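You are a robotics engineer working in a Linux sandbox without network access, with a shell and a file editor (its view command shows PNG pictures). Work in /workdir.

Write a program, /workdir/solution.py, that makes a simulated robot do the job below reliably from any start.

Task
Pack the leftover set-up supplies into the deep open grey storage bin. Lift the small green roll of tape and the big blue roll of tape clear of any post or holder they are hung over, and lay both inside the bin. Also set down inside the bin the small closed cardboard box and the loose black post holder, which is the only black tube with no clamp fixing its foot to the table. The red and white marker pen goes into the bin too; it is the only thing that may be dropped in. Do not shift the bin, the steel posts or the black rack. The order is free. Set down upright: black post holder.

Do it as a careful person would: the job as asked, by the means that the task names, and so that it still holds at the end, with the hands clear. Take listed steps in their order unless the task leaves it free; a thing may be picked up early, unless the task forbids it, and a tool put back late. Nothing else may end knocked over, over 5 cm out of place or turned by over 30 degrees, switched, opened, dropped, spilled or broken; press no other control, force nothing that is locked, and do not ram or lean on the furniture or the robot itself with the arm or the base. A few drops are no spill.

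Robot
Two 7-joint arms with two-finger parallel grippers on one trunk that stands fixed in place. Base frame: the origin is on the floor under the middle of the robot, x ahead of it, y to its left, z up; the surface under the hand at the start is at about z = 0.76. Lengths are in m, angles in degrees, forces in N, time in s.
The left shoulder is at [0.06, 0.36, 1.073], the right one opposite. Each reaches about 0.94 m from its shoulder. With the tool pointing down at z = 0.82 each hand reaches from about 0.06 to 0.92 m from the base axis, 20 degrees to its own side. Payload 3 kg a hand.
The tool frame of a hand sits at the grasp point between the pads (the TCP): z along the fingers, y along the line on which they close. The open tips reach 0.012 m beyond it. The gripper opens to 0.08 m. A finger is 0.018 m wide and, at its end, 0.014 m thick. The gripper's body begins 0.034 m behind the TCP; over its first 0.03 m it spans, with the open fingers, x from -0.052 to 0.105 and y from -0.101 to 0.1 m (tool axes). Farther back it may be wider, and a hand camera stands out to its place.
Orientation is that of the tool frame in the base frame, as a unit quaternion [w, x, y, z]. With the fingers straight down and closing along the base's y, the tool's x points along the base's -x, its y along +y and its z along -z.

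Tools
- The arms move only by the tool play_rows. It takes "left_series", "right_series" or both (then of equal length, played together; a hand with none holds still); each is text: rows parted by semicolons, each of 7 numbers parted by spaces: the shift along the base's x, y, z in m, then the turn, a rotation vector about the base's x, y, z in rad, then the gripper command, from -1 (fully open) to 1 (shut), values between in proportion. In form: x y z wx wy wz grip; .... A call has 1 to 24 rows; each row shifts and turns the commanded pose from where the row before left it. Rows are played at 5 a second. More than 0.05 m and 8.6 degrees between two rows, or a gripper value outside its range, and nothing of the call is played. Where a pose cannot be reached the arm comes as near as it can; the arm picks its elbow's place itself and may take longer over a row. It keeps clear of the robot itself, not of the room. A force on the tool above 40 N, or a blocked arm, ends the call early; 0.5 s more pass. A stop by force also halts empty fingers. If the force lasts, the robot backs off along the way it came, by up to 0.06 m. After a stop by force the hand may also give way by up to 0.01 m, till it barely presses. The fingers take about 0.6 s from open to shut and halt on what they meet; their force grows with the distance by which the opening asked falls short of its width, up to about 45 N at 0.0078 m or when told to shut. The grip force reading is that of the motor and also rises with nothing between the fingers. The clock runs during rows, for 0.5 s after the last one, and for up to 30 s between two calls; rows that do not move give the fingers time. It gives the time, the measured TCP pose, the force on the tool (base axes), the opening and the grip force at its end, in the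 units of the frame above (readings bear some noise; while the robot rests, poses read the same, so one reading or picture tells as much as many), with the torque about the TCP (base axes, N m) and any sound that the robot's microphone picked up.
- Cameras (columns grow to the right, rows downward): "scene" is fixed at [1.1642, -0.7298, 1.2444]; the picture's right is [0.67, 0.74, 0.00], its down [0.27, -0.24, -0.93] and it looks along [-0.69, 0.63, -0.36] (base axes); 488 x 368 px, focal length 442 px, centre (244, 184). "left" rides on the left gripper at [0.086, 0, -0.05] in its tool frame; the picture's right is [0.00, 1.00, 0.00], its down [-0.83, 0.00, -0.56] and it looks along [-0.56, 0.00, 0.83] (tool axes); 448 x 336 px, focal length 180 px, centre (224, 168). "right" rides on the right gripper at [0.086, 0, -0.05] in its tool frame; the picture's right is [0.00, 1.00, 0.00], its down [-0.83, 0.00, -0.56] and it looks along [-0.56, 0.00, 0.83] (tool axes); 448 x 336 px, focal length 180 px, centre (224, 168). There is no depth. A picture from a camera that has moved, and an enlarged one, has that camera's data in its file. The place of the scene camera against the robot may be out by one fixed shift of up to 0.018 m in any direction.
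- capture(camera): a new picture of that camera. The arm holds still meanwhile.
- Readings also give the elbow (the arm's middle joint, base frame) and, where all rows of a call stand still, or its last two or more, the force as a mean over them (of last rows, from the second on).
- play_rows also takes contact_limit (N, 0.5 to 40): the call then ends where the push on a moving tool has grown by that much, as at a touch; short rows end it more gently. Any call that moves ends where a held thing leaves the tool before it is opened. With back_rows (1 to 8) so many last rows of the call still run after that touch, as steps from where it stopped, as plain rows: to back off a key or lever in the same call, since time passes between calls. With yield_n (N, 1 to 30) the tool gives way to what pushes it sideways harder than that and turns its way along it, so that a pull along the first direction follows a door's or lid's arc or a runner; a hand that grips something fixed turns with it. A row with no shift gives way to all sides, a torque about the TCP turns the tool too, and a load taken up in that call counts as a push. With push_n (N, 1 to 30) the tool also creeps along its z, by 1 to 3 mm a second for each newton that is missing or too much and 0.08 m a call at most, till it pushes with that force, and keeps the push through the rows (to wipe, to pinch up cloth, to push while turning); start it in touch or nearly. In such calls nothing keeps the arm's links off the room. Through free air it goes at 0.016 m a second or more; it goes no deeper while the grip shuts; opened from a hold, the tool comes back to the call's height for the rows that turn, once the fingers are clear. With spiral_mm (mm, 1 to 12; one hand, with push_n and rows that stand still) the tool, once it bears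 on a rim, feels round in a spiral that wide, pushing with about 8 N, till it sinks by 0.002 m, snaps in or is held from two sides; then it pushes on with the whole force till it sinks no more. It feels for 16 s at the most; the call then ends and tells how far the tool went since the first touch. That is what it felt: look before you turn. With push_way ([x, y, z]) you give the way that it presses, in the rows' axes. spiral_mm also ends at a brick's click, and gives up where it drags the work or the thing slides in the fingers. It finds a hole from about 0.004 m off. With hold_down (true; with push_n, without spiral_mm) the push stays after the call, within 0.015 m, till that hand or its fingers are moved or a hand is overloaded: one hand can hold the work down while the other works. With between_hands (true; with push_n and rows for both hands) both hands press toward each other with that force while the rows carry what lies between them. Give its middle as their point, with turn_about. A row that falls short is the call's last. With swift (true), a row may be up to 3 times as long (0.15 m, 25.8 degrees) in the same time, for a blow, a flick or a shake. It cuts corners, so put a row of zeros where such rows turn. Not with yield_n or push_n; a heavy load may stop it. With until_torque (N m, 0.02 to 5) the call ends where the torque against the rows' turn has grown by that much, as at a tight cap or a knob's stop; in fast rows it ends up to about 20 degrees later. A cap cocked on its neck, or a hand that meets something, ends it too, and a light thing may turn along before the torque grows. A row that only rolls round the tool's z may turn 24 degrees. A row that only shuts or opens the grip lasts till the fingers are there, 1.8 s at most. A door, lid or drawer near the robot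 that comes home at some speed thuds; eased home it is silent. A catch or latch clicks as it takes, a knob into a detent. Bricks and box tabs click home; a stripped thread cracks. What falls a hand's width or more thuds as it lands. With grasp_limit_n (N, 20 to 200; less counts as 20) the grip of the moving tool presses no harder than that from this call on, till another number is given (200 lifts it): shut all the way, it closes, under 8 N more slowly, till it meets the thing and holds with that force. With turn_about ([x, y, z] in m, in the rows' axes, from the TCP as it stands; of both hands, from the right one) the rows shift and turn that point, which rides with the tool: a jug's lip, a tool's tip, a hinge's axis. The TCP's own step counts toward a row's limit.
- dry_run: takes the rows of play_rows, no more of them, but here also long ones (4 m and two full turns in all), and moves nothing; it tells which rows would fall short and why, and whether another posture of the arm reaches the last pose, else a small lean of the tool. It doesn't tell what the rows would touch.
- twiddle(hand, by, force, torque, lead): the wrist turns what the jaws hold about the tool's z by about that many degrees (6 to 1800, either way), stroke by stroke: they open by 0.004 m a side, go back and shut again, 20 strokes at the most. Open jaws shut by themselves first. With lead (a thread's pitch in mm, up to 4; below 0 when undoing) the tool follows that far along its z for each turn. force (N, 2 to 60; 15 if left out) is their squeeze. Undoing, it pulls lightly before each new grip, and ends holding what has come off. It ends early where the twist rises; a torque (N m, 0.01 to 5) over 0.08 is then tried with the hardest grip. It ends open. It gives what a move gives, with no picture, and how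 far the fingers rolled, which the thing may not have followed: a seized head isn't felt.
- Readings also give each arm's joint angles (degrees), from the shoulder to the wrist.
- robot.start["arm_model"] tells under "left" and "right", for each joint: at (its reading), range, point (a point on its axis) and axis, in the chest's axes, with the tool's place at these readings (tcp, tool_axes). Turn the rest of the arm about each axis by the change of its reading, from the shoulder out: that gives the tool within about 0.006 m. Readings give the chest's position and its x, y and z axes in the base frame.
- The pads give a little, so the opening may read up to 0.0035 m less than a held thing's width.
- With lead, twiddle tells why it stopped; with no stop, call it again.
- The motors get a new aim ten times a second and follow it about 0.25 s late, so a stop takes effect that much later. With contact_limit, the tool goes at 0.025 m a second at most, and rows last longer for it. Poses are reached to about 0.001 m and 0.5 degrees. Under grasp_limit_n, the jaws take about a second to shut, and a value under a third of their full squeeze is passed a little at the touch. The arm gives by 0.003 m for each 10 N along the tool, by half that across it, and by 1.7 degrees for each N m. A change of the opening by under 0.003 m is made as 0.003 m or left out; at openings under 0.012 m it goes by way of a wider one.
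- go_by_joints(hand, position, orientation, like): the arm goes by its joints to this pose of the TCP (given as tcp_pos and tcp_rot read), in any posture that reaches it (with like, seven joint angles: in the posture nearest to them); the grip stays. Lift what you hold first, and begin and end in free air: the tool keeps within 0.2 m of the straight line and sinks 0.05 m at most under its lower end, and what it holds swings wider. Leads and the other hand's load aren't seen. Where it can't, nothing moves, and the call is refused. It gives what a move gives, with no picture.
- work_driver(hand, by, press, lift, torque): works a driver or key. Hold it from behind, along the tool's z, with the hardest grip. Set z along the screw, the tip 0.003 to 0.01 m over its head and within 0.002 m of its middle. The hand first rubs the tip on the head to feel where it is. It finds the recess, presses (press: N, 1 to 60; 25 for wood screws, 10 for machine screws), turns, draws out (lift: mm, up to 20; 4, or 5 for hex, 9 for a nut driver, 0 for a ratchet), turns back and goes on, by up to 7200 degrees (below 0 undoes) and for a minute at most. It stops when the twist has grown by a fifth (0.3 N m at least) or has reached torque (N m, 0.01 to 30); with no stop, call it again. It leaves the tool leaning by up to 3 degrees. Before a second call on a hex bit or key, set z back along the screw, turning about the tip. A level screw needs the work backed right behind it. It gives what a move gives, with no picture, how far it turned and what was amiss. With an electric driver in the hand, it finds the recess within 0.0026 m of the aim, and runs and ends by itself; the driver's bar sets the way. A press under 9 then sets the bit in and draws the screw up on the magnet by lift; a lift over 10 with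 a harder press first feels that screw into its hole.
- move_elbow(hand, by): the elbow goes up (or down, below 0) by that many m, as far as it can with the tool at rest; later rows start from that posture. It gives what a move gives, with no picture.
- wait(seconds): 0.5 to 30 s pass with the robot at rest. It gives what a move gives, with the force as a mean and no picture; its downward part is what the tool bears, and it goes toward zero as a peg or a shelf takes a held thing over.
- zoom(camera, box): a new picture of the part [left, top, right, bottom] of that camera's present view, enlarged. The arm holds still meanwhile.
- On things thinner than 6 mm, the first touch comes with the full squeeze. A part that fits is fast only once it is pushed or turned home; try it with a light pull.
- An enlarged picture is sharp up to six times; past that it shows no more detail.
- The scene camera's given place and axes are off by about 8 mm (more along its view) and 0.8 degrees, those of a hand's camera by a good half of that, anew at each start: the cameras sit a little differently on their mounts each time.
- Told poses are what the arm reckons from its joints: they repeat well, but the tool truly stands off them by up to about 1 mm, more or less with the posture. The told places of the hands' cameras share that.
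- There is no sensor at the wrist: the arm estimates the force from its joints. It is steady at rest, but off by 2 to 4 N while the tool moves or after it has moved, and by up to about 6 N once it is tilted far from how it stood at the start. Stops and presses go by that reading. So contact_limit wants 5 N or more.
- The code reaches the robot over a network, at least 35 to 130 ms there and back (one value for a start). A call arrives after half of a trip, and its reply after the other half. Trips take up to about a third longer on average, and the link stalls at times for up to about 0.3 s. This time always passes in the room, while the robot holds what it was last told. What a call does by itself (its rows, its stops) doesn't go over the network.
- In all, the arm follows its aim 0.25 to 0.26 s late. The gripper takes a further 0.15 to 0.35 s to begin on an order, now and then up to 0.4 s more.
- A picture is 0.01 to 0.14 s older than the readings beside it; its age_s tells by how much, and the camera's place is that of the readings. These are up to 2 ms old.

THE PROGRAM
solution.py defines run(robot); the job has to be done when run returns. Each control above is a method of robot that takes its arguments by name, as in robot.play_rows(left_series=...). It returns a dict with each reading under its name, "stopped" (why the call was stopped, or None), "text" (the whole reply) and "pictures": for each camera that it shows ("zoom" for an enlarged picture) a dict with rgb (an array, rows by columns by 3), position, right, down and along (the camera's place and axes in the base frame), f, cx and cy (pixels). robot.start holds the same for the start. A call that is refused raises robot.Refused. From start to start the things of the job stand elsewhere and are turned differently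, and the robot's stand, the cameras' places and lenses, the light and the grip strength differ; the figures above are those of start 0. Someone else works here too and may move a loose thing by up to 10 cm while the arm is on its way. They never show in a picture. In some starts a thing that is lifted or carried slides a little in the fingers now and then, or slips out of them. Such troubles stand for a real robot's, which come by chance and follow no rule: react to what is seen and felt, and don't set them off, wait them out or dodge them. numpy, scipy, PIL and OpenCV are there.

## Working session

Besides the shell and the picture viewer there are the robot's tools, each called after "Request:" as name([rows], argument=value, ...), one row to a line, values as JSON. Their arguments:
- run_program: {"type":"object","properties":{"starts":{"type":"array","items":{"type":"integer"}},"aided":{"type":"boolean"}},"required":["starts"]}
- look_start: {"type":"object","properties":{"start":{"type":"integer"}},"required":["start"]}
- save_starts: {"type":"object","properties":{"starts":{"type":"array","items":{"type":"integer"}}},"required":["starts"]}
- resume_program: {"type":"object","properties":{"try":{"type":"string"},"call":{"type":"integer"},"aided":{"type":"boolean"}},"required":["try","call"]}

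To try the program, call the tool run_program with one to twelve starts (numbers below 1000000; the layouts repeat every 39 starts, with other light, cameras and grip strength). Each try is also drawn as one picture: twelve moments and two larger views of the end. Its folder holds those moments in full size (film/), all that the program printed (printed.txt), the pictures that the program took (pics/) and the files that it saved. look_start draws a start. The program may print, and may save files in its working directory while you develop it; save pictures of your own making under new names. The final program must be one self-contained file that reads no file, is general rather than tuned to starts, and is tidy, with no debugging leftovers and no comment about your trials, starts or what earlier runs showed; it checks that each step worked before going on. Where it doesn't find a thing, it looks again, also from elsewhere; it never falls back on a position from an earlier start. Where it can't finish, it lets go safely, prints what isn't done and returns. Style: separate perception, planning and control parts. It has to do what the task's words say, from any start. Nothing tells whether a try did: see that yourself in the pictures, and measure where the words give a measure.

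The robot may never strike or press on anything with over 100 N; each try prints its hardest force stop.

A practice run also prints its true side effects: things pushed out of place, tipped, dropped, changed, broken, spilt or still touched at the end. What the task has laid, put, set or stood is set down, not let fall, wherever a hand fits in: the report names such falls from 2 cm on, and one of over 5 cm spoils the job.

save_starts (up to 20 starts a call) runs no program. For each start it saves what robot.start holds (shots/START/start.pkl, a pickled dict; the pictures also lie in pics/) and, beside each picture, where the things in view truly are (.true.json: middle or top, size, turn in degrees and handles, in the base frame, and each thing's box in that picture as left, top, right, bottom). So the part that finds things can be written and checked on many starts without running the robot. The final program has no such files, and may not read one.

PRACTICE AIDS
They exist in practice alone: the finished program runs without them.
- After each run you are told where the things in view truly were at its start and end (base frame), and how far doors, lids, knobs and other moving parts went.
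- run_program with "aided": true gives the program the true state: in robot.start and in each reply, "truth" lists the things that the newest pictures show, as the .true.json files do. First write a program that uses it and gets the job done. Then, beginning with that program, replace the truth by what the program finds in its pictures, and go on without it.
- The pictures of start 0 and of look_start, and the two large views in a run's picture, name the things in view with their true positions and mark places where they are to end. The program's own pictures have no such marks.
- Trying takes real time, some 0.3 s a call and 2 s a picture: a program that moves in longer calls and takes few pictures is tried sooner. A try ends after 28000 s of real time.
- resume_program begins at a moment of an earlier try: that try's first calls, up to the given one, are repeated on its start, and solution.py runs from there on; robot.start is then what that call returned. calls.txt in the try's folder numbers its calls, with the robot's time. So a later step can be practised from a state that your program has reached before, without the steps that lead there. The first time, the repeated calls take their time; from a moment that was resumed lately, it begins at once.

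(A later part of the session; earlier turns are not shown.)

Request:
run_program(starts=[188,190,191,192,193,196,207,210], aided=true)

```text
start 188: the program ran to its end; ended at 700 s after 388 calls; force stops 0; side effects: screw pack tipped; pitch knob was changed; picture: runs/028_start188/film.png
truly, at the start (base frame, m): masking tape middle [0.62, 0.083, 0.772], turned -90.0 degrees; parts bin top [0.553, -0.117, 0.764], turned -106.0 degrees; short screw box middle [0.679, -0.359, 0.785], turned 102.0 degrees; insulating tape middle [0.76, 0.285, 0.784], turned -90.0 degrees; tall post holder middle [0.615, 0.1, 0.795], turned -90.0 degrees; marker pen middle [0.541, 0.233, 0.769], turned 103.0 degrees; parts bin middle [0.553, -0.117, 0.822], turned -106.0 degrees; upper mirror knob middle [0.767, 0.068, 0.862], turned to 0.0 degrees (shut 0.0, open 120.0); long optical post middle [0.76, 0.279, 0.803], turned -90.0 degrees; short optical post middle [0.76, 0.24, 0.791], turned -90.0 degrees; lower mirror knob middle [0.791, 0.092, 0.828], turned to 0.0 degrees (shut 0.0, open 120.0); post rack middle [0.76, 0.22, 0.773], turned -90.0 degrees; medium optical post middle [0.85, 0.17, 0.79], turned -90.0 degrees; freshly glued mirror middle [0.85, 0.25, 0.768], turned -80.0 degrees; freshly glued glass cube middle [0.84, 0.32, 0.775], turned -105.0 degrees
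truly, at the end (base frame, m): masking tape middle [0.598, -0.12, 0.776], turned -55.0 degrees; parts bin top [0.553, -0.117, 0.764], turned -106.0 degrees; short screw box middle [0.493, -0.12, 0.794], turned 71.0 degrees; insulating tape middle [0.598, -0.119, 0.773], turned 80.0 degrees; tall post holder middle [0.506, -0.057, 0.799], turned -94.0 degrees; marker pen middle [0.591, -0.128, 0.798], turned -3.0 degrees; parts bin middle [0.553, -0.117, 0.822], turned -106.0 degrees
truly, parts that move: upper mirror knob turns from 0 (shut) to 120 (open) degrees: 0 at the start, -86.5 to 0 on the way, -86.5 at the end; lower mirror knob turns from 0 (shut) to 120 (open) degrees: 0 at the start, 0 to 0 on the way, 0 at the end; waveplate lever turns from 0 (shut) to 46 (open) degrees: -0 at the start, -0 to -0 on the way, -0 at the end; filter wheel turns from 0 (shut) to 270 (open) degrees: 0 at the start, 0 to 0 on the way, 0 at the end; beam shutter slides from 0 (shut) to 25 (open) mm: 0 at the start, 0 to 0 on the way, 0 at the end
green tape: it has slipped out of the fingers
blue tape: it is no longer where it was
blue tape: it has slipped out of the fingers
box: forced: the held thing left the tool
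marker pen: forced: the held thing left the tool
Everything is in the bin.

start 190: the program ran to its end; ended at 1137 s after 651 calls; force stops 0; side effects: screw pack was dropped, not set down; picture: runs/028_start190/film.png
truly, at the start (base frame, m): masking tape middle [0.67, 0.083, 0.772], turned -90.0 degrees; parts bin top [0.598, -0.177, 0.764], turned -166.0 degrees; short screw box middle [0.578, -0.389, 0.785], turned -26.0 degrees; insulating tape middle [0.81, 0.285, 0.784], turned -90.0 degrees; tall post holder middle [0.665, 0.1, 0.795], turned -90.0 degrees; marker pen middle [0.549, 0.245, 0.769], turned 119.0 degrees; parts bin middle [0.598, -0.177, 0.822], turned -166.0 degrees; upper mirror knob middle [0.817, 0.068, 0.862], turned to 0.0 degrees (shut 0.0, open 120.0); lower mirror knob middle [0.841, 0.092, 0.828], turned to 0.0 degrees (shut 0.0, open 120.0); long optical post middle [0.81, 0.279, 0.803], turned -90.0 degrees; short optical post middle [0.81, 0.24, 0.791], turned -90.0 degrees; post rack middle [0.81, 0.22, 0.773], turned -90.0 degrees; medium optical post middle [0.9, 0.17, 0.79], turned -90.0 degrees; beam shutter middle [0.86, -0.392, 0.865], slid to 0.0 (shut 0.0, open 0.025); filter wheel middle [0.884, -0.318, 0.845], turned to 0.0 degrees (shut 0.0, open 270.0); freshly glued mirror middle [0.9, 0.25, 0.768], turned -80.0 degrees
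truly, at the end (base frame, m): masking tape middle [0.6, -0.214, 0.776], turned -12.0 degrees; parts bin top [0.598, -0.178, 0.764], turned -166.0 degrees; short screw box middle [0.575, -0.343, 0.785], turned -20.0 degrees; insulating tape middle [0.602, -0.218, 0.773], turned -139.0 degrees; tall post holder middle [0.628, -0.105, 0.799], turned -153.0 degrees; marker pen middle [0.602, -0.219, 0.798], turned 92.0 degrees; parts bin middle [0.598, -0.178, 0.822], turned -166.0 degrees
truly, parts that move: upper mirror knob turns from 0 (shut) to 120 (open) degrees: 0 at the start, 0 to 0 on the way, 0 at the end; lower mirror knob turns from 0 (shut) to 120 (open) degrees: 0 at the start, 0 to 0 on the way, 0 at the end; beam shutter slides from 0 (shut) to 25 (open) mm: 0 at the start, 0 to 0 on the way, 0 at the end; filter wheel turns from 0 (shut) to 270 (open) degrees: 0 at the start, 0 to 0 on the way, 0 at the end; waveplate lever turns from 0 (shut) to 46 (open) degrees: -0 at the start, -0 to -0 on the way, -0 at the end
green tape: it has slipped out of the fingers
blue tape: stopped in row 7 (right hand): the held thing left the tool; the commanded pose is now the measured one
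blue tape: forced: the held thing left the tool
box: forced: the held thing left the tool
box: it is no longer where it was
box: it is no longer where it was
box: it is no longer where it was
box: it is no longer where it was
box: it is no longer where it was
box: it is no longer where it was
box: it is no longer where it was
marker pen: forced: the held thing left the tool
box: it is no longer where it was
box: it is no longer where it was
box: it is no longer where it was
box: it is no longer where it was
box: it is no longer where it was
box: it is no longer where it was
box: it is no longer where it was
box: it is no longer where it was
Not done: box

start 191: the program ran to its end; ended at 1242 s after 603 calls; force stops 0; side effects: screw pack was dropped, not set down; picture: runs/028_start191/film.png
truly, at the start (base frame, m): masking tape middle [0.62, 0.133, 0.772], turned -90.0 degrees; parts bin top [0.548, -0.084, 0.764], turned 109.0 degrees; short screw box middle [0.505, -0.285, 0.785], turned 102.0 degrees; insulating tape middle [0.76, 0.335, 0.784], turned -90.0 degrees; tall post holder middle [0.615, 0.15, 0.795], turned -90.0 degrees; marker pen middle [0.669, 0.289, 0.769], turned 79.0 degrees; parts bin middle [0.548, -0.084, 0.822], turned 109.0 degrees; upper mirror knob middle [0.767, 0.118, 0.862], turned to 0.0 degrees (shut 0.0, open 120.0); waveplate lever middle [0.814, -0.079, 0.854], turned to -0.0 degrees (shut 0.0, open 46.0); hex key middle [0.735, -0.19, 0.762], turned -90.0 degrees; cured mirror middle [0.733, -0.05, 0.768], turned -98.0 degrees; beam shutter middle [0.81, -0.342, 0.865], slid to 0.0 (shut 0.0, open 0.025); lower mirror knob middle [0.791, 0.142, 0.828], turned to 0.0 degrees (shut 0.0,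 open 120.0); filter wheel middle [0.834, -0.268, 0.845], turned to 0.0 degrees (shut 0.0, open 270.0); long optical post middle [0.76, 0.329, 0.803], turned -90.0 degrees; short optical post middle [0.76, 0.29, 0.791], turned -90.0 degrees
truly, at the end (base frame, m): masking tape middle [0.596, -0.081, 0.779], turned -158.0 degrees; parts bin top [0.549, -0.085, 0.764], turned 108.0 degrees; short screw box middle [0.601, -0.095, 0.816], turned -71.0 degrees; insulating tape middle [0.473, -0.109, 0.773], turned 167.0 degrees; tall post holder middle [0.593, -0.014, 0.799], turned 115.0 degrees; marker pen middle [0.503, -0.087, 0.797], turned 33.0 degrees; parts bin middle [0.549, -0.085, 0.822], turned 108.0 degrees
truly, parts that move: upper mirror knob turns from 0 (shut) to 120 (open) degrees: 0 at the start, 0 to 0 on the way, 0 at the end; waveplate lever turns from 0 (shut) to 46 (open) degrees: -0 at the start, -0 to -0 on the way, -0 at the end; beam shutter slides from 0 (shut) to 25 (open) mm: 0 at the start, 0 to 0 on the way, 0 at the end; lower mirror knob turns from 0 (shut) to 120 (open) degrees: 0 at the start, 0 to 0 on the way, 0 at the end; filter wheel turns from 0 (shut) to 270 (open) degrees: 0 at the start, 0 to 0 on the way, 0 at the end; meter hold button slides from 0 (shut) to 4 (open) mm: -0 at the start, -0 to -0 on the way, -0 at the end; laser key switch turns from 0 (shut) to 90 (open) degrees: 0 at the start, 0 to 0 on the way, 0 at the end; emission button slides from 0 (shut) to 4 (open) mm: -0 at the start, -0 to -0 on the way, -0 at the end
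green tape: forced: the held thing left the tool
blue tape: forced: the held thing left the tool
box: it is no longer where it was
box: it has slipped out of the fingers
marker pen: forced: the held thing left the tool
Everything is in the bin.

start 192: the program ran to its end; ended at 1893 s after 940 calls; force stops 0; side effects: deck holder tipped; screw pack tipped; pitch knob was changed; screw pack was dropped, not set down; picture: runs/028_start192/film.png
truly, at the start (base frame, m): masking tape middle [0.52, 0.133, 0.772], turned -90.0 degrees; parts bin top [0.469, -0.043, 0.764], turned -91.0 degrees; short screw box middle [0.56, -0.277, 0.785], turned -28.0 degrees; insulating tape middle [0.66, 0.335, 0.784], turned -90.0 degrees; tall post holder middle [0.515, 0.15, 0.795], turned -90.0 degrees; marker pen middle [0.584, 0.513, 0.769], turned 95.0 degrees; parts bin middle [0.469, -0.043, 0.822], turned -91.0 degrees; waveplate lever middle [0.714, -0.079, 0.854], turned to -0.0 degrees (shut 0.0, open 46.0); filter wheel middle [0.734, -0.268, 0.845], turned to 0.0 degrees (shut 0.0, open 270.0); upper mirror knob middle [0.667, 0.118, 0.862], turned to 0.0 degrees (shut 0.0, open 120.0); cured mirror middle [0.633, -0.05, 0.768], turned -98.0 degrees; beam shutter middle [0.71, -0.342, 0.865], slid to 0.0 (shut 0.0, open 0.025); hex key middle [0.635, -0.19, 0.762], turned -90.0 degrees; lower mirror knob middle [0.691, 0.142, 0.828], turned to 0.0 degrees (shut 0.0, open 120.0); long optical post middle [0.66, 0.329, 0.803], turned -90.0 degrees; beam block on its post middle [0.87, -0.26, 0.825], turned 0.0 degrees
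truly, at the end (base frame, m): masking tape middle [0.5, -0.051, 0.776], turned 147.0 degrees; parts bin top [0.469, -0.043, 0.764], turned -91.0 degrees; short screw box middle [0.504, -0.188, 0.79], turned -19.0 degrees; insulating tape middle [0.666, 0.132, 0.769], turned -97.0 degrees; tall post holder middle [0.394, -0.035, 0.776], turned 13.0 degrees; marker pen middle [0.498, -0.035, 0.799], turned 3.0 degrees; parts bin middle [0.469, -0.043, 0.822], turned -91.0 degrees
truly, parts that move: waveplate lever turns from 0 (shut) to 46 (open) degrees: -0 at the start, -0 to -0 on the way, -0 at the end; filter wheel turns from 0 (shut) to 270 (open) degrees: 0 at the start, 0 to 0 on the way, 0 at the end; upper mirror knob turns from 0 (shut) to 120 (open) degrees: 0 at the start, -9.4 to 0 on the way, -9.4 at the end; beam shutter slides from 0 (shut) to 25 (open) mm: 0 at the start, 0 to 0 on the way, 0 at the end; lower mirror knob turns from 0 (shut) to 120 (open) degrees: 0 at the start, 0 to 0 on the way, 0 at the end; meter hold button slides from 0 (shut) to 4 (open) mm: -0 at the start, -0 to -0 on the way, -0 at the end; meter power button slides from 0 (shut) to 4 (open) mm: -0 at the start, -0 to -0 on the way, -0 at the end; emission button slides from 0 (shut) to 4 (open) mm: -0 at the start, -0 to -0 on the way, -0 at the end
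green tape: forced: the held thing left the tool
green tape: it has slipped out of the fingers
green tape: stopped (left hand): the held thing left the tool; the commanded pose is now the measured one
green tape: it is no longer where it was
green tape: it is no longer where it was
green tape: it is no longer where it was
green tape: it is no longer where it was
green tape: it is no longer where it was
post holder: stopped (right hand): the held thing left the tool; the commanded pose is now the measured one
blue tape: forced: the held thing left the tool
box: forced: the held thing left the tool
box: it is no longer where it was
box: it is no longer where it was
box: it is no longer where it was
box: it is no longer where it was
box: it is no longer where it was
box: it is no longer where it was
box: it is no longer where it was
marker pen: forced: the held thing left the tool
green tape: it is no longer where it was
green tape: it is no longer where it was
green tape: it is no longer where it was
green tape: it is no longer where it was
green tape: it is no longer where it was
green tape: it is no longer where it was
green tape: it is no longer where it was
green tape: it is no longer where it was
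box: it is no longer where it was
box: it is no longer where it was
box: it is no longer where it was
box: it is no longer where it was
box: it is no longer where it was
box: it is no longer where it was
box: it is no longer where it was
box: it is no longer where it was
Not done: green tape, post holder, box

start 193: the program ran to its end; ended at 624 s after 338 calls; force stops 0; side effects: none; picture: runs/028_start193/film.png
truly, at the start (base frame, m): masking tape middle [0.62, 0.133, 0.772], turned -90.0 degrees; parts bin top [0.606, -0.164, 0.764], turned 9.0 degrees; short screw box middle [0.577, -0.418, 0.785], turned 125.0 degrees; insulating tape middle [0.76, 0.335, 0.784], turned -90.0 degrees; tall post holder middle [0.615, 0.15, 0.795], turned -90.0 degrees; marker pen middle [0.484, 0.532, 0.769], turned -61.0 degrees; parts bin middle [0.606, -0.164, 0.822], turned 9.0 degrees; upper mirror knob middle [0.767, 0.118, 0.862], turned to 0.0 degrees (shut 0.0, open 120.0)
truly, at the end (base frame, m): masking tape middle [0.609, -0.123, 0.776], turned 101.0 degrees; parts bin top [0.606, -0.164, 0.764], turned 9.0 degrees; short screw box middle [0.596, -0.223, 0.789], turned -167.0 degrees; insulating tape middle [0.609, -0.123, 0.773], turned 22.0 degrees; tall post holder middle [0.664, -0.218, 0.799], turned 17.0 degrees; marker pen middle [0.586, -0.123, 0.797], turned -83.0 degrees; parts bin middle [0.606, -0.164, 0.822], turned 9.0 degrees
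truly, parts that move: upper mirror knob turns from 0 (shut) to 120 (open) degrees: 0 at the start, 0 to 0 on the way, 0 at the end; lower mirror knob turns from 0 (shut) to 120 (open) degrees: 0 at the start, 0 to 0 on the way, 0 at the end; waveplate lever turns from 0 (shut) to 46 (open) degrees: -0 at the start, -0 to -0 on the way, -0 at the end; filter wheel turns from 0 (shut) to 270 (open) degrees: 0 at the start, 0 to 0 on the way, 0 at the end; beam shutter slides from 0 (shut) to 25 (open) mm: 0 at the start, 0 to 0 on the way, 0 at the end
green tape: it has slipped out of the fingers
blue tape: it has slipped out of the fingers
box: it has slipped out of the fingers
marker pen: forced: the held thing left the tool
Everything is in the bin.

start 196: the program ran to its end; ended at 896 s after 479 calls; force stops 0; side effects: deck holder tipped; screw pack tipped; picture: runs/028_start196/film.png
truly, at the start (base frame, m): masking tape middle [0.52, 0.083, 0.772], turned -90.0 degrees; parts bin top [0.482, -0.167, 0.764], turned -162.0 degrees; short screw box middle [0.426, -0.465, 0.785], turned 137.0 degrees; insulating tape middle [0.66, 0.285, 0.784], turned -90.0 degrees; tall post holder middle [0.515, 0.1, 0.795], turned -90.0 degrees; marker pen middle [0.541, 0.356, 0.769], turned -95.0 degrees; parts bin middle [0.482, -0.167, 0.822], turned -162.0 degrees; upper mirror knob middle [0.667, 0.068, 0.862], turned to 0.0 degrees (shut 0.0, open 120.0); lower mirror knob middle [0.691, 0.092, 0.828], turned to 0.0 degrees (shut 0.0, open 120.0); long optical post middle [0.66, 0.279, 0.803], turned -90.0 degrees; short optical post middle [0.66, 0.24, 0.791], turned -90.0 degrees; post rack middle [0.66, 0.22, 0.773], turned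 -90.0 degrees; medium optical post middle [0.75, 0.17, 0.79], turned -90.0 degrees; beam shutter middle [0.71, -0.392, 0.865], slid to 0.0 (shut 0.0, open 0.025); freshly glued mirror middle [0.75, 0.25, 0.768], turned -80.0 degrees; filter wheel middle [0.734, -0.318, 0.845], turned to 0.0 degrees (shut 0.0, open 270.0)
truly, at the end (base frame, m): masking tape middle [0.486, -0.209, 0.776], turned -41.0 degrees; parts bin top [0.482, -0.167, 0.764], turned -162.0 degrees; short screw box middle [0.479, -0.091, 0.803], turned -163.0 degrees; insulating tape middle [0.484, -0.208, 0.773], turned -148.0 degrees; tall post holder middle [0.498, -0.139, 0.777], turned -71.0 degrees; marker pen middle [0.48, -0.213, 0.797], turned -56.0 degrees; parts bin middle [0.482, -0.167, 0.822], turned -162.0 degrees
truly, parts that move: upper mirror knob turns from 0 (shut) to 120 (open) degrees: 0 at the start, 0 to 0 on the way, 0 at the end; lower mirror knob turns from 0 (shut) to 120 (open) degrees: 0 at the start, 0 to 0 on the way, 0 at the end; beam shutter slides from 0 (shut) to 25 (open) mm: 0 at the start, 0 to 0 on the way, 0 at the end; filter wheel turns from 0 (shut) to 270 (open) degrees: 0 at the start, 0 to 0 on the way, 0 at the end; waveplate lever turns from 0 (shut) to 46 (open) degrees: -0 at the start, -0 to -0 on the way, -0 at the end; laser key switch turns from 0 (shut) to 90 (open) degrees: 0 at the start, 0 to 0 on the way, 0 at the end
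green tape: forced: the held thing left the tool
post holder: stopped in row 2 (right hand): the held thing left the tool; the commanded pose is now the measured one
blue tape: forced: the held thing left the tool
box: forced: the held thing left the tool
marker pen: forced: the held thing left the tool
Not done: post holder

start 207: the program ran to its end; ended at 837 s after 450 calls; force stops 0; side effects: none; picture: runs/028_start207/film.png
truly, at the start (base frame, m): masking tape middle [0.67, 0.133, 0.772], turned -90.0 degrees; parts bin top [0.646, -0.128, 0.764], turned -173.0 degrees; short screw box middle [0.75, -0.445, 0.785], turned 133.0 degrees; insulating tape middle [0.81, 0.335, 0.784], turned -90.0 degrees; tall post holder middle [0.665, 0.15, 0.795], turned -90.0 degrees; marker pen middle [0.64, 0.457, 0.769], turned 69.0 degrees; parts bin middle [0.646, -0.128, 0.822], turned -173.0 degrees; long optical post middle [0.81, 0.329, 0.803], turned -90.0 degrees; upper mirror knob middle [0.817, 0.118, 0.862], turned to 0.0 degrees (shut 0.0, open 120.0); short optical post middle [0.81, 0.29, 0.791], turned -90.0 degrees; post rack middle [0.81, 0.27, 0.773], turned -90.0 degrees; lower mirror knob middle [0.841, 0.142, 0.828], turned to 0.0 degrees (shut 0.0, open 120.0)
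truly, at the end (base frame, m): masking tape middle [0.643, -0.165, 0.776], turned 167.0 degrees; parts bin top [0.646, -0.128, 0.764], turned -173.0 degrees; short screw box middle [0.618, -0.074, 0.789], turned -173.0 degrees; insulating tape middle [0.643, -0.168, 0.773], turned -162.0 degrees; tall post holder middle [0.686, -0.062, 0.799], turned -161.0 degrees; marker pen middle [0.653, -0.169, 0.798], turned -73.0 degrees; parts bin middle [0.646, -0.128, 0.822], turned -173.0 degrees
truly, parts that move: upper mirror knob turns from 0 (shut) to 120 (open) degrees: 0 at the start, 0 to 0 on the way, 0 at the end; lower mirror knob turns from 0 (shut) to 120 (open) degrees: 0 at the start, 0 to 0 on the way, 0 at the end; waveplate lever turns from 0 (shut) to 46 (open) degrees: -0 at the start, -0 to -0 on the way, -0 at the end; filter wheel turns from 0 (shut) to 270 (open) degrees: 0 at the start, 0 to 0 on the way, 0 at the end; beam shutter slides from 0 (shut) to 25 (open) mm: 0 at the start, 0 to 0 on the way, 0 at the end; pump laser shutter slides from 0 (shut) to 40 (open) mm: 40 at the start, 40 to 40 on the way, 40 at the end
green tape: forced: the held thing left the tool
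blue tape: stopped in row 6 (right hand): the held thing left the tool; the commanded pose is now the measured one
blue tape: stopped in row 5 (right hand): the held thing left the tool; the commanded pose is now the measured one
blue tape: it has slipped out of the fingers
box: forced: the held thing left the tool
marker pen: forced: the held thing left the tool
Everything is in the bin.

start 210: the program ran to its end; ended at 1218 s after 624 calls; force stops 0; side effects: screw pack was dropped, not set down; picture: runs/028_start210/film.png
truly, at the start (base frame, m): masking tape middle [0.57, 0.033, 0.772], turned -90.0 degrees; parts bin top [0.471, -0.167, 0.764], turned 175.0 degrees; short screw box middle [0.478, -0.546, 0.785], turned -79.0 degrees; insulating tape middle [0.71, 0.235, 0.784], turned -90.0 degrees; tall post holder middle [0.565, 0.05, 0.795], turned -90.0 degrees; marker pen middle [0.477, 0.384, 0.769], turned 70.0 degrees; parts bin middle [0.471, -0.167, 0.822], turned 175.0 degrees; upper mirror knob middle [0.717, 0.018, 0.862], turned to 0.0 degrees (shut 0.0, open 120.0); long optical post middle [0.71, 0.229, 0.803], turned -90.0 degrees; short optical post middle [0.71, 0.19, 0.791], turned -90.0 degrees; beam shutter middle [0.76, -0.442, 0.865], slid to 0.0 (shut 0.0, open 0.025); lower mirror knob middle [0.741, 0.042, 0.828], turned to 0.0 degrees (shut 0.0, open 120.0); waveplate lever middle [0.764, -0.179, 0.854], turned to -0.0 degrees (shut 0.0, open 46.0); filter wheel middle [0.784, -0.368, 0.845], turned to 0.0 degrees (shut 0.0, open 270.0); post rack middle [0.71, 0.17, 0.773], turned -90.0 degrees; hex key middle [0.685, -0.29, 0.762], turned -90.0 degrees
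truly, at the end (base frame, m): 
truly, parts that move: upper mirror knob turns from 0 (shut) to 120 (open) degrees: 0 at the start, 0 to 0 on the way, 0 at the end; beam shutter slides from 0 (shut) to 25 (open) mm: 0 at the start, 0 to 0 on the way, 0 at the end; lower mirror knob turns from 0 (shut) to 120 (open) degrees: 0 at the start, 0 to 0 on the way, 0 at the end; waveplate lever turns from 0 (shut) to 46 (open) degrees: -0 at the start, -0 to -0 on the way, -0 at the end; filter wheel turns from 0 (shut) to 270 (open) degrees: 0 at the start, 0 to 0 on the way, 0 at the end
green tape: forced: the held thing left the tool
green tape: the hand met something on its way down
green tape: the hand met something on its way down
green tape: it is no longer where it was
green tape: it is no longer where it was
green tape: it is no longer where it was
green tape: it is no longer where it was
green tape: it is no longer where it was
blue tape: forced: the held thing left the tool
box: it has slipped out of the fingers
marker pen: forced: the held thing left the tool
green tape: the hand met something on its way down
green tape: it is no longer where it was
green tape: the hand met something on its way down
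green tape: it is no longer where it was
green tape: it is no longer where it was
green tape: it is no longer where it was
green tape: it is no longer where it was
green tape: the hand met something on its way down
Not done: green tape
```

```bash
cd /workdir/dev; for s in 196 192; do echo == $s; grep -v "   search" ../runs/028_start$s/log.txt | grep "post holder\|left the tool\|FORCED" | cut -c1-170 | head -24; done
```

```text
== 196
[ 81 139s  41c] FORCED DROP green tape rise at [0.66, 0.282, 0.151] bin [-0.305, -0.376]
[ 84 143s  41c] PRINT green tape: forced: the held thing left the tool
[148 252s  57c]    confirm post holder [31, 32, 33] 1.11 err [1.2, -1.0, 0.0] yaw -10.7 tilt 0/0
[148 252s  58c] PICK post holder right 1.1  [0.518, 0.099, 0.051] [79.0, 12.0, 0.0]
[154 266s  59c]    confirm post holder [34] 1.17 err [0.9, -1.0, 0.0] yaw -8.0 tilt 0/0
[156 268s  59c]    confirm post holder [35] 1.18 err [1.0, -1.1, 0.0] yaw -12.9 tilt 0/0
[163 280s  60c]    in_hand post holder 36 1.18/1.18 moved [-0.9, -1.3, 0.5] [-1.0, 1.0, 1.0] gap 0.0391 err [0.9, -0.3, -0.4] yaw -12.3 tilt 1/0
[163 280s  60c] PLACE post holder 1.2 tool [0.046, -0.06, 0.055] [178.0, 11.0, -0.0] rest [0.045, -0.066, 0.039] fall 0
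[166 285s  60c] STOP play_rows stopped in row 2 (right hand): the held thing left the tool; the commanded pose is now the measured one [0.9, 2.4, 1.2]
[166 285s  60c] PRINT post holder: stopped in row 2 (right hand): the held thing left the tool; the commanded pose is now the measured one
[177 299s 100c]    SEEK post holder [37, 38, 39] 1.03 [0.496, -0.107, 0.018] err [0.8, -0.5, 0.7] yaw -95.1 tilt 88/92
[186 340s 104c]    confirm post holder [40, 41, 42] 1.04 err [0.2, -0.7, 1.1] yaw -95.0 tilt 88/92
[186 340s 105c] PICK post holder None inf cramped
[186 340s 105c] TURN post holder None inf True
[216 404s 116c] FORCED DROP blue tape travel at [0.505, -0.045, 0.218] bin [-0.059, -0.11]
[219 407s 116c] PRINT blue tape: forced: the held thing left the tool
[316 587s 152c] FORCED DROP box travel at [0.434, -0.331, 0.21] bin [0.096, 0.141]
[319 592s 152c] PRINT box: forced: the held thing left the tool
[409 728s 169c] FORCED DROP marker pen travel at [0.536, 0.3, 0.225] bin [-0.193, -0.43]
[412 732s 169c] PRINT marker pen: forced: the held thing left the tool
[467 818s 179c]    confirm post holder [99, 100, 101] 0.31 err [-4.8, 35.8, 0.9] yaw 85.6 tilt 88/92
[467 818s 212c]    SEEK post holder [99, 100, 101] 0.88 [0.489, -0.185, 0.037] err [-4.3, -43.6, 17.6] yaw 14.4 tilt 85/92
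[475 858s 215c]    confirm post holder [102, 103, 104] 0.68 err [-5.4, -43.9, 15.0] yaw 14.3 tilt 85/92
[475 858s 243c]    SEEK post holder [102, 103, 104] 0.86 [0.5, -0.133, 0.035] err [2.8, 1.0, 15.0] yaw -99.7 tilt 88/92
== 192
[ 85 152s  41c] FORCED DROP green tape travel at [0.549, 0.081, 0.221] bin [-0.125, 0.08]
[ 88 156s  41c] PRINT green tape: forced: the held thing left the tool
[131 241s  61c] STOP go_by_joints stopped (left hand): the held thing left the tool; the commanded pose is now the measured one [1.5, 0.3, -1.6]
[131 241s  61c] PRINT green tape: stopped (left hand): the held thing left the tool; the commanded pose is now the measured one
[233 520s 189c]    confirm post holder [53, 54, 55] 1.10 err [0.4, -1.3, 0.0] yaw -10.6 tilt 0/0
[233 520s 189c] PICK post holder right 1.1  [0.517, 0.149, 0.051] [81.0, 12.0, 0.0]
[238 532s 190c]    confirm post holder [56] 1.06 err [-0.3, -1.9, 0.0] yaw -13.8 tilt 0/0
[240 534s 191c]    confirm post holder [57] 1.17 err [-0.2, -1.9, 0.0] yaw -12.8 tilt 0/0
[247 545s 191c]    in_hand post holder 58 1.16/1.16 moved [-1.1, -0.1, 1.7] [-0.0, 1.0, 1.0] gap 0.0389 err [-0.4, -0.8, -1.5] yaw -11.7 tilt 1/0
[247 545s 192c] PLACE post holder 1.2 tool [0.045, -0.061, 0.056] [178.0, 11.0, 0.0] rest [0.044, -0.068, 0.039] fall 0
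[249 549s 192c] STOP go_by_joints stopped (right hand): the held thing left the tool; the commanded pose is now the measured one [0.7, 0.3, 2.7]
[249 549s 192c] TEXT , 0.0, 1.0]] heard: thud stopped (right hand): the held thing left the tool; the [26.7, -8.4, 14.2, 139.3, -7.4, 56.9, -42.0]
[249 549s 192c] PRINT post holder: stopped (right hand): the held thing left the tool; the commanded pose is now the measured one
[259 564s 229c]    SEEK post holder [59, 60, 61] 0.93 [0.389, -0.036, 0.018] err [-0.1, -0.4, 2.8] yaw -94.4 tilt 88/92
[267 603s 232c]    confirm post holder [62, 63, 64] 1.00 err [-0.3, -0.2, 0.5] yaw -95.5 tilt 88/92
[267 603s 233c] PICK post holder None inf cramped
[267 603s 233c] TURN post holder None inf True
[296 661s 243c] FORCED DROP blue tape travel at [0.511, 0.057, 0.214] bin [-0.101, 0.042]
[299 665s 243c] PRINT blue tape: forced: the held thing left the tool
[392 830s 271c] FORCED DROP box travel at [0.484, -0.169, 0.21] bin [0.126, 0.018]
[395 835s 271c] PRINT box: forced: the held thing left the tool
[585 1143s 296c] FORCED DROP marker pen travel at [0.579, 0.476, 0.226] bin [-0.52, 0.105]
[588 1147s 296c] PRINT marker pen: forced: the held thing left the tool
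[779 1614s 482c]    confirm post holder [180, 181, 182] 1.00 err [-0.1, -0.1, 0.8] yaw -95.6 tilt 88/92
```

```bash
cd /workdir/dev && for s in 190 191; do echo == $s; grep -v "   search" ../runs/028_start$s/log.txt | sed -n '/FORCED DROP box/,$p;' | cut -c1-150 | head -14; done; echo == 191; grep -v "   search" ../runs/028_start191/log.txt | grep "box" | cut -c1-150 | head -20; echo == 210;  grep -v "   search" ../runs/028_start210/log.txt | sed -n '/FORCED DROP green/,$p;' | cut -c1-150 | head -24
```

```text
== 190
[293 553s 115c] FORCED DROP box travel at [0.575, -0.351, 0.211] bin [0.065, 0.163]
[294 554s 115c] TEXT .0001, 1.0]] heard: thud [31.3, 11.3, -32.3, 116.5, 12.3, 66.4, 11.1]
[296 558s 115c] PRINT box: forced: the held thing left the tool
[307 573s 125c]    SEEK box [66, 67, 68] 0.91 [0.575, -0.343, 0.025] err [0.2, 0.0, 0.0] yaw 0.0 tilt 0/0
[307 573s 125c] PICK box None inf cramped
[307 573s 126c] DRAG box right 13.8 [0.575, -0.343, 0.066] [-90.0, 10.0, 0.0] [0.097, -0.026, 0.0]
[314 596s 126c]    confirm box [69] 0.00 err [0.2, 0.0, 0.0] yaw 0.0 tilt 0/0
[314 596s 126c] PRINT box: it is no longer where it was
[325 611s 127c]    confirm box [70, 71, 72] 1.20 err [0.1, 0.1, 0.0] yaw -0.0 tilt 0/0
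[325 611s 127c] PICK box None inf cramped
[325 611s 128c] DRAG box right 13.8 [0.575, -0.343, 0.066] [-90.0, 10.0, 0.0] [0.097, -0.026, 0.0]
[332 625s 128c]    confirm box [73] 0.00 err [0.1, 0.1, 0.0] yaw -0.0 tilt 0/0
[332 625s 128c] PRINT box: it is no longer where it was
[343 639s 129c]    confirm box [74, 75, 76] 1.20 err [-0.1, 0.1, 0.0] yaw -0.3 tilt 0/0
== 191
[371 735s 200c] FORCED DROP box down at [0.6, -0.09, 0.164] bin [-0.021, -0.047]
[372 736s 200c] TEXT , 0.0, 1.0]] heard: thud [31.8, 19.8, -2.2, 111.9, -16.3, 52.3, -66.5]
[374 740s 200c]    TOUCH off [0.2, 0.1, 131.1] F [0.0, 0.9, 1.0] gap 0.0
[375 742s 200c] PRINT box: it has slipped out of the fingers
[386 755s 209c]    SEEK box [89, 90, 91] 1.11 [0.601, -0.095, 0.055] err [0.3, -0.4, -0.6] yaw -0.9 tilt 2/3
[386 755s 210c]    confirm bin [89, 90, 91] 1.36 err [1.0, -1.0, 0.5] yaw 0.5 tilt 0/0
[386 755s 210c]    confirm green tape [89, 90, 91] 0.07 err [45.0, 19.8, 0.3]  tilt 6/0
[386 755s 212c]    confirm post holder [89, 90, 91] 0.46 err [6.9, -8.3, -1.4] yaw -128.0 tilt 6/0
[398 784s 212c]    confirm marker pen [92, 93, 94] 1.18 err [-0.5, -1.7, 0.1] yaw -0.7 tilt 1/0
[398 784s 214c] PICK marker pen left 15.0 cramped [0.668, 0.287, 0.014] [-102.0, 1.0, 0.0]
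[398 784s 214c] TURN marker pen left 3.5 False [0.668, 0.287, 0.017] [23.0, -0.0, 0.0]
[405 801s 214c]    confirm marker pen [95] 1.13 err [-0.8, -1.0, 1.6] yaw -1.3 tilt 1/0
[407 803s 214c]    confirm marker pen [96] 1.16 err [-1.0, -1.0, 0.8] yaw -1.0 tilt 1/0
[409 807s 214c]    shut 0.0162 18.2
== 191
[326 663s 192c]    confirm box [75, 76, 77] 1.29 err [-0.1, -1.0, 0.0] yaw -0.2 tilt 0/0
[326 663s 194c] PICK box right 1.9  [0.507, -0.298, 0.044] [102.0, 22.0, 0.0]
[330 672s 194c]    confirm box [78] 0.26 err [-11.5, 64.3, 0.0] yaw -6.7 tilt 0/0
[330 672s 194c] PRINT box: it is no longer where it was
[340 686s 195c]    confirm box [79, 80, 81] 0.33 err [-12.8, 62.6, 0.0] yaw -5.4 tilt 0/0
[340 686s 197c]    SEEK box [79, 80, 81] 1.28 [0.516, -0.351, 0.025] err [0.0, -0.4, 0.0] yaw 0.1 tilt 0/0
[348 698s 198c]    confirm box [82, 83, 84] 1.32 err [0.1, -0.4, 0.0] yaw -0.1 tilt 0/0
[348 698s 199c] PICK box right 0.6  [0.516, -0.351, 0.044] [-76.0, 14.0, 0.0]
[355 712s 199c]    confirm box [85] 1.16 err [0.2, 0.6, 0.0] yaw 0.7 tilt 0/0
[357 714s 199c]    confirm box [86] 1.18 err [-0.7, 0.4, 0.0] yaw 0.0 tilt 0/0
[365 726s 200c]    in_hand box 87 1.12/1.12 moved [0.9, -0.7, -0.1] [-0.0, 1.0, -1.0] gap 0.0591 err [-0.9, -0.1, 0.2] yaw 0.8 tilt 1/0
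[365 726s 200c] PLACE box 1.9 tool [-0.02, -0.047, 0.048] [-2.0, 14.0, -0.0] rest [-0.02, -0.047, 0.029] fall -0
[371 735s 200c]    in_hand box 88 1.18/1.17 moved [1.0, -0.1, 1.8] [-1.0, -2.0, -1.0] gap 0.0591 err [0.8, -1.1, -1.7] yaw 1.0 tilt 2/0
[371 735s 200c] FORCED DROP box down at [0.6, -0.09, 0.164] bin [-0.021, -0.047]
[375 742s 200c] PRINT box: it has slipped out of the fingers
[386 755s 209c]    SEEK box [89, 90, 91] 1.11 [0.601, -0.095, 0.055] err [0.3, -0.4, -0.6] yaw -0.9 tilt 2/3
[486 937s 226c]    confirm box [110, 111, 112] 1.12 err [1.1, -0.3, 1.0] yaw -0.1 tilt 4/3
[494 948s 257c]    confirm box [113, 114, 115] 0.92 err [1.4, -0.0, 1.3] yaw 0.3 tilt 2/3
[600 1233s 372c]    confirm box [143, 144, 145] 1.07 err [0.4, 0.3, -0.4] yaw -0.2 tilt 1/3
== 210
[ 81 144s  43c] FORCED DROP green tape travel at [0.681, 0.186, 0.219] bin [-0.184, -0.366]
[ 82 145s  43c] TEXT .0001, 1.0]] heard: thud [31.4, -33.3, -3.7, 107.3, -2.3, 105.9, 27.5]
[ 84 148s  43c] PRINT green tape: forced: the held thing left the tool
[ 93 160s  48c]    SEEK green tape [22, 23, 24] 1.37 [0.691, 0.052, 0.01] err [0.6, 0.5, -4.5]  tilt 0/171
[101 176s  49c]    confirm green tape [25, 26, 27] 1.28 err [0.6, 0.7, -4.5]  tilt 0/171
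[101 176s  57c] PICK green tape right 18.7 cramped [0.691, 0.052, 0.02] [112.0, 16.0, 0.0]
[101 176s  57c] TURN green tape None inf True
[110 201s  57c]    confirm green tape [28] 1.05 err [-0.0, 1.2, -4.5]  tilt 0/171
[111 203s  57c] STOP play_rows stopped in row 7 (right hand): the force on the tool changed by as much as was asked; the commanded pose now l [0.5, 0.
[111 203s  57c]    TOUCH off [0.3, 0.5, 11.8] F [0.5, 0.1, 1.3] gap 0.0799
[112 203s  57c]    confirm green tape [29] 1.29 err [0.2, 1.0, -4.5]  tilt 0/171
[112 203s  57c] PRINT green tape: the hand met something on its way down
[122 220s  58c]    confirm green tape [30, 31, 32] 1.23 err [-1.1, 1.3, -4.5]  tilt 0/171
[122 220s  67c] PICK green tape left 18.6 cramped [0.689, 0.052, 0.02] [-165.0, 16.0, 0.0]
[122 220s  67c] TURN green tape None inf True
[130 243s  67c] STOP play_rows stopped in row 10 (left hand): the force on the tool changed by as much as was asked; the commanded pose now l [0.6, 1.
[130 243s  67c]    TOUCH off [-0.6, 0.7, 63.9] F [0.6, 1.1, 0.3] gap 0.0799
[131 243s  67c]    confirm green tape [33] 1.28 err [0.2, 1.0, -4.5]  tilt 0/171
[131 243s  67c] PRINT green tape: the hand met something on its way down
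[141 257s  68c]    confirm green tape [34, 35, 36] 1.28 err [0.5, 0.5, -4.5]  tilt 0/171
[141 257s  77c] PICK green tape right 19.0 cramped [0.691, 0.052, 0.02] [128.0, 20.0, 0.0]
[141 257s  77c] TURN green tape None inf True
[150 283s  78c]    confirm green tape [37] 0.39 err [-0.3, 1.8, -4.5]  tilt 0/171
[150 283s  78c] PRINT green tape: it is no longer where it was
```

```bash
cd /workdir/dev; wc -l src/*.py; cat build.sh buildx.sh; cat src/i_job.py
```

```text
  125 src/a_geo.py
  209 src/b_shapes.py
  220 src/c_view.py
  208 src/d_find.py
  143 src/e_scene.py
  138 src/f_kin.py
  398 src/g_plan.py
  141 src/h_arm.py
  242 src/i_job.py
   17 src/s_survey.py
   77 src/z_dev.py
 1918 total
#!/bin/sh
# build.sh [dev]
cd /workdir/dev
if [ "$1" = dev ]; then cat src/[a-i]_*.py src/z_dev.py > ../solution.py; else cat src/[a-i]_*.py > ../solution.py; fi
python -c "import runpy; runpy.run_path(\"../solution.py\")" && wc -l ../solution.py
#!/bin/sh
# buildx.sh "DROPS=...;ONLY=..."
cd /workdir/dev
cat src/[a-i]_*.py src/z_dev.py z_drop.py > ../solution.py; echo "$1" >> ../solution.py
python -c "import runpy; runpy.run_path(\"../solution.py\")" && wc -l ../solution.py


# ======================================================================================
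# Control: the job
# ======================================================================================

SURVEY = {"left": [(0.48, 0.24, 0, 10), (0.5, 0.04, 0, 28), (0.66, 0.06, -80, 25), (0.68, 0.26, -160, 25),
                   (0.64, 0.46, -80, 12), (0.48, 0.46, -10, 28)],
          "right": [(0.48, -0.06, 0, 10), (0.66, -0.08, 80, 25), (0.76, -0.26, 160, 20), (0.66, -0.3, 90, 32),
                    (0.6, -0.28, 10, 28)]}
SQUEEZE = {BOX: 25}
ATTEMPTS = 8


@contextmanager
def attempt(subject):
    """Report a setback and go on."""
    try:
        yield
    except Setback as reason:
        print(f"{subject}: {reason}")


class Job:
    def __init__(self, robot):
        self.robot, self.scene, self.busy = robot, Scene(), None
        self.arms = {hand: Arm(robot, hand) for hand in SIDE}
        self.planner = Planner(self.scene, {hand: arm.kinematics for hand, arm in self.arms.items()})

    def run(self):
        self.survey()
        self.scene.doubts[BIN] = self.scene.poses.get(BIN, frame(PARK["right"][:3, 3]))[:3, 3]
        for shape in 2 * SUPPLIES:
            self.pack(shape)
        for hand, arm in self.arms.items():
            with attempt(f"{hand} arm"):
                arm.park()
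        left_over = [shape.name for shape in SUPPLIES if not self.scene.packed(shape)]
        print("Not done: " + ", ".join(left_over) if left_over else "Everything is in the bin.")

    def use(self, hand):
        """The arm to work with, once the other one is out of its way."""
        for other, arm in self.arms.items():
            if other != hand:
                arm.park()
        self.busy = hand
        return self.arms[hand]

    def survey(self):
        views = {hand: [arm.view(self.robot.start)] for hand, arm in self.arms.items()}
        with attempt("survey"):
            if self.arms["left"].pose[1, 3] < 0.15:
                self.arms["left"].park()
        for hand, arm in self.arms.items():
            for x, y, yaw, tilt in SURVEY[hand]:
                with attempt("survey"):
                    self.use(hand).travel(frame((x, y, 0.28), aim(yaw, tilt)))
                    views[hand].append(arm.view())
            arm.mounting = calibrate(views[hand])
            self.place_pillar(table_edge(views["left"]))
        self.scene.survey(views["left"] + views["right"])
        self.place_pillar(self.scene.clutter.edge)

    def place_pillar(self, edge):
        for arm in self.arms.values():
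            arm.kinematics.place_pillar(edge, self.scene.poses.get(POST))

    def look_round(self, point):
        """Views of a point from three sides, by the arm that takes them more easily."""
        looks = [self.planner.look(hand, point * (1, 1, 0), arm.pose) for hand, arm in self.arms.items()]
        look = min(looks, key=lambda option: option.cost + 2 * (option.hand != self.busy))
        if look.hand is None:
            return []
        arm = self.use(look.hand)
        arm.rise()
        arm.open(OPEN)
        views = []
        for tool in look.tools:
            arm.travel(tool)
            views.append(arm.view())
        return views

    def locate(self, shape):
        """Look for a thing where it should be, then all over the table; tells whether it was found."""
        scene, best = self.scene, Sighting()
        first = scene.doubts.setdefault(shape, scene.poses.get(shape, PARK["left"])[:3, 3])
        sweep = vec(*grid(scene.clutter.edge + np.array([0.12, 0.32]), [-0.5, -0.2, 0.1, 0.4], 0))
        for point in [first] if scene.in_bin(shape) else [first, *sweep[np.argsort(norm(sweep - first))]]:
            views = self.look_round(point)
            found = scene.find(shape, views, point)
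            best = clearest(best, found)
            if scene.is_sure(shape, found):
                break
        if best.match < GOOD_MATCH[shape]:
            return False
        if best is not found or norm((best.pose[:3, 3] - point)[:2]) > 0.05:
            scene.poses[shape], point = best.pose, best.pose[:3, 3]
            views = self.look_round(point)
            found = scene.find(shape, views, point)
        if not scene.accept(shape, found):
            return False
        scene.note_clutter(views)
        if scene.in_bin(shape) and shape is not BIN:
            scene.review(shape, views)
        return True

    def pack(self, shape):
        scene, shifts = self.scene, 2
        for _ in range(ATTEMPTS):
            with attempt(shape.name):
                if scene.packed(shape) or BIN in scene.doubts and not self.locate(BIN):
                    return
                if not self.locate(shape) or scene.packed(shape):
                    return
                pick = self.planner.pick(shape)
                if pick.cramped and shifts > 0 and (self.drag if shape is BOX else self.turn)(shape):
                    shifts -= 1
                elif pick.hand is None:
                    return
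                else:
                    self.deliver(self.pick_up(shape, pick))

    def approach(self, arm, shape, tool):
        """Come down on a thing, looking from above on the way whether it is still there."""
        lowest = max(0.045 - tool[2, :3] @ CAMERA_AT, 0)
        arm.travel(at_height(tool, CRUISE))
        arm.move(at_height(tool, max(ABOVE_ALL, tool[2, 3] + lowest + 0.05) + 0.02))
        for height in (lowest + 0.035, lowest):
            free = arm.feel(shifted(tool, height * UP))
            found = self.scene.confirm(shape, [arm.view()])
            shift = (found.pose - self.scene.poses[shape])[:3, 3] * (1, 1, 0)
            if found.match < GOOD_MATCH[shape] or norm(shift) > 0.005:
                raise Setback("it is no longer where it was")
            if not free:
                break
        if not (free and arm.feel(shifted(tool, shift / 2))):
            self.planner.failures.append(tool)
            raise Setback("the hand met something on its way down")

    def turn(self, shape):
        """Turn a rod where it lies; tells whether there was a way to."""
        pick = self.planner.turn(shape)
        if pick.cramped:
            return False
        arm = self.use(pick.hand)
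        arm.open(opening_for(pick.width))
        self.approach(arm, shape, pick.tool)
        arm.shut(20)
        arm.open(opening_for(pick.width))
        return True

    def drag(self, shape):
        """Draw a thing out of a tight spot; tells whether there was a way to."""
        drag = self.planner.drag(shape)
        if drag.hand is None:
            return False
        arm = self.use(drag.hand)
        arm.open(DRAG_GAP)
        self.approach(arm, shape, drag.tool)
        self.scene.doubts[shape] = self.scene.poses[shape][:3, 3] + drag.shift
        arm.move(arm.pose, push_n=6, push_way=[0, 0, -1])
        arm.move(shifted(arm.pose, drag.shift), 0.005, push_n=6, push_way=[0, 0, -1])
        return True

    def pick_up(self, shape, pick):
        scene, arm = self.scene, self.use(pick.hand)
        arm.open(opening_for(pick.width))
        self.approach(arm, shape, pick.tool)
        arm.shut(SQUEEZE.get(shape, 200))
        if not -0.005 < arm.gap - pick.width < (0.017 if shape is HOLDER else 0.005):
            arm.open(opening_for(pick.width))
            self.planner.failures.append(pick.tool)
            raise Setback("the fingers did not close on it")
        return Load(arm, shape, scene.poses[shape])

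    def lift(self, load):
        """Lift it straight off whatever it hangs over."""
        scene, arm = self.scene, load.arm
        unhook = np.zeros(3)
        if scene.hung(load.shape):
            unhook = 0.003 * unit((scene.poses[POST] - load.pose)[:3, 3] * (1, 1, 0))
        del scene.poses[load.shape]
        for shift in (unhook + 0.006 * UP, 0.075 * UP):
            if not arm.feel(shifted(arm.pose, shift), 10):
                raise Setback(arm.reading["stopped"])
        arm.rise()

    def deliver(self, load):
        """Set a thing down in the bin; failing that, on the table for a new grip, or where it came from."""
        onto_side = [partial(self.onto_table, lying=True)] * (load.shape is HOLDER)
        for step in (self.into_bin, self.onto_table, *onto_side, self.put_back):
            with attempt(load.shape.name):
                step(load)
                return
            self.scene.doubts[load.shape] = load.pose[:3, 3]
            if not load.arm.holds():
                return
        load.release()

    def into_bin(self, load):
        self.lift(load)
        if not load.look():
            raise Setback("it cannot be made out between the fingers")
        self.set_down(load, self.planner.in_bin)
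        middle = (self.scene.poses[load.shape] + self.scene.poses[BIN])[:3, 3] / 2
        self.scene.settle(load.shape, self.look_round(middle))

    def onto_table(self, load, lying=False):
        self.set_down(load, partial(self.planner.on_table, lying=lying), lying)

    def put_back(self, load):
        if norm((load.arm.pose - load.taken_at)[:2, 3]) > 0.01:
            load.arm.travel(at_height(load.taken_at, CRUISE))
        load.arm.feel(load.taken_at)
        self.scene.doubts[load.shape] = load.pose[:3, 3]
        load.release()

    def set_down(self, load, choose, lying=False):
        """Lower a thing to the place that choose picks, and let go once it is seen to be there."""
        arm, shape = load.arm, load.shape
        for slack in (0.003, 0.003, 0.004, 0.005, 0.006):
            place = choose(arm.hand, shape, load.pose, arm.pose, arm.gap)
            if place.cost > REGRIP_COST:
                break
            planned = place.tool @ load.held
            arm.travel(at_height(place.tool, CRUISE))
            arm.move(load.hover(place.tool))
            load.look()
            if apart(place.tool @ load.held, planned) > slack:
                continue
            arm.feel(shifted(place.tool, -0.003 * UP * (shape is HOLDER)))
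            load.check()
            if apart(load.pose, planned) < (0.016 if lying else 2 * slack):
                self.scene.poses[shape], self.scene.doubts[shape] = place.rest, place.rest[:3, 3]
                return load.release(place.opening)
            self.planner.failures.append(place.tool)
            arm.rise()
        raise Setback("it cannot be set down there as it is held")


def run(robot):
    Job(robot).run()
```

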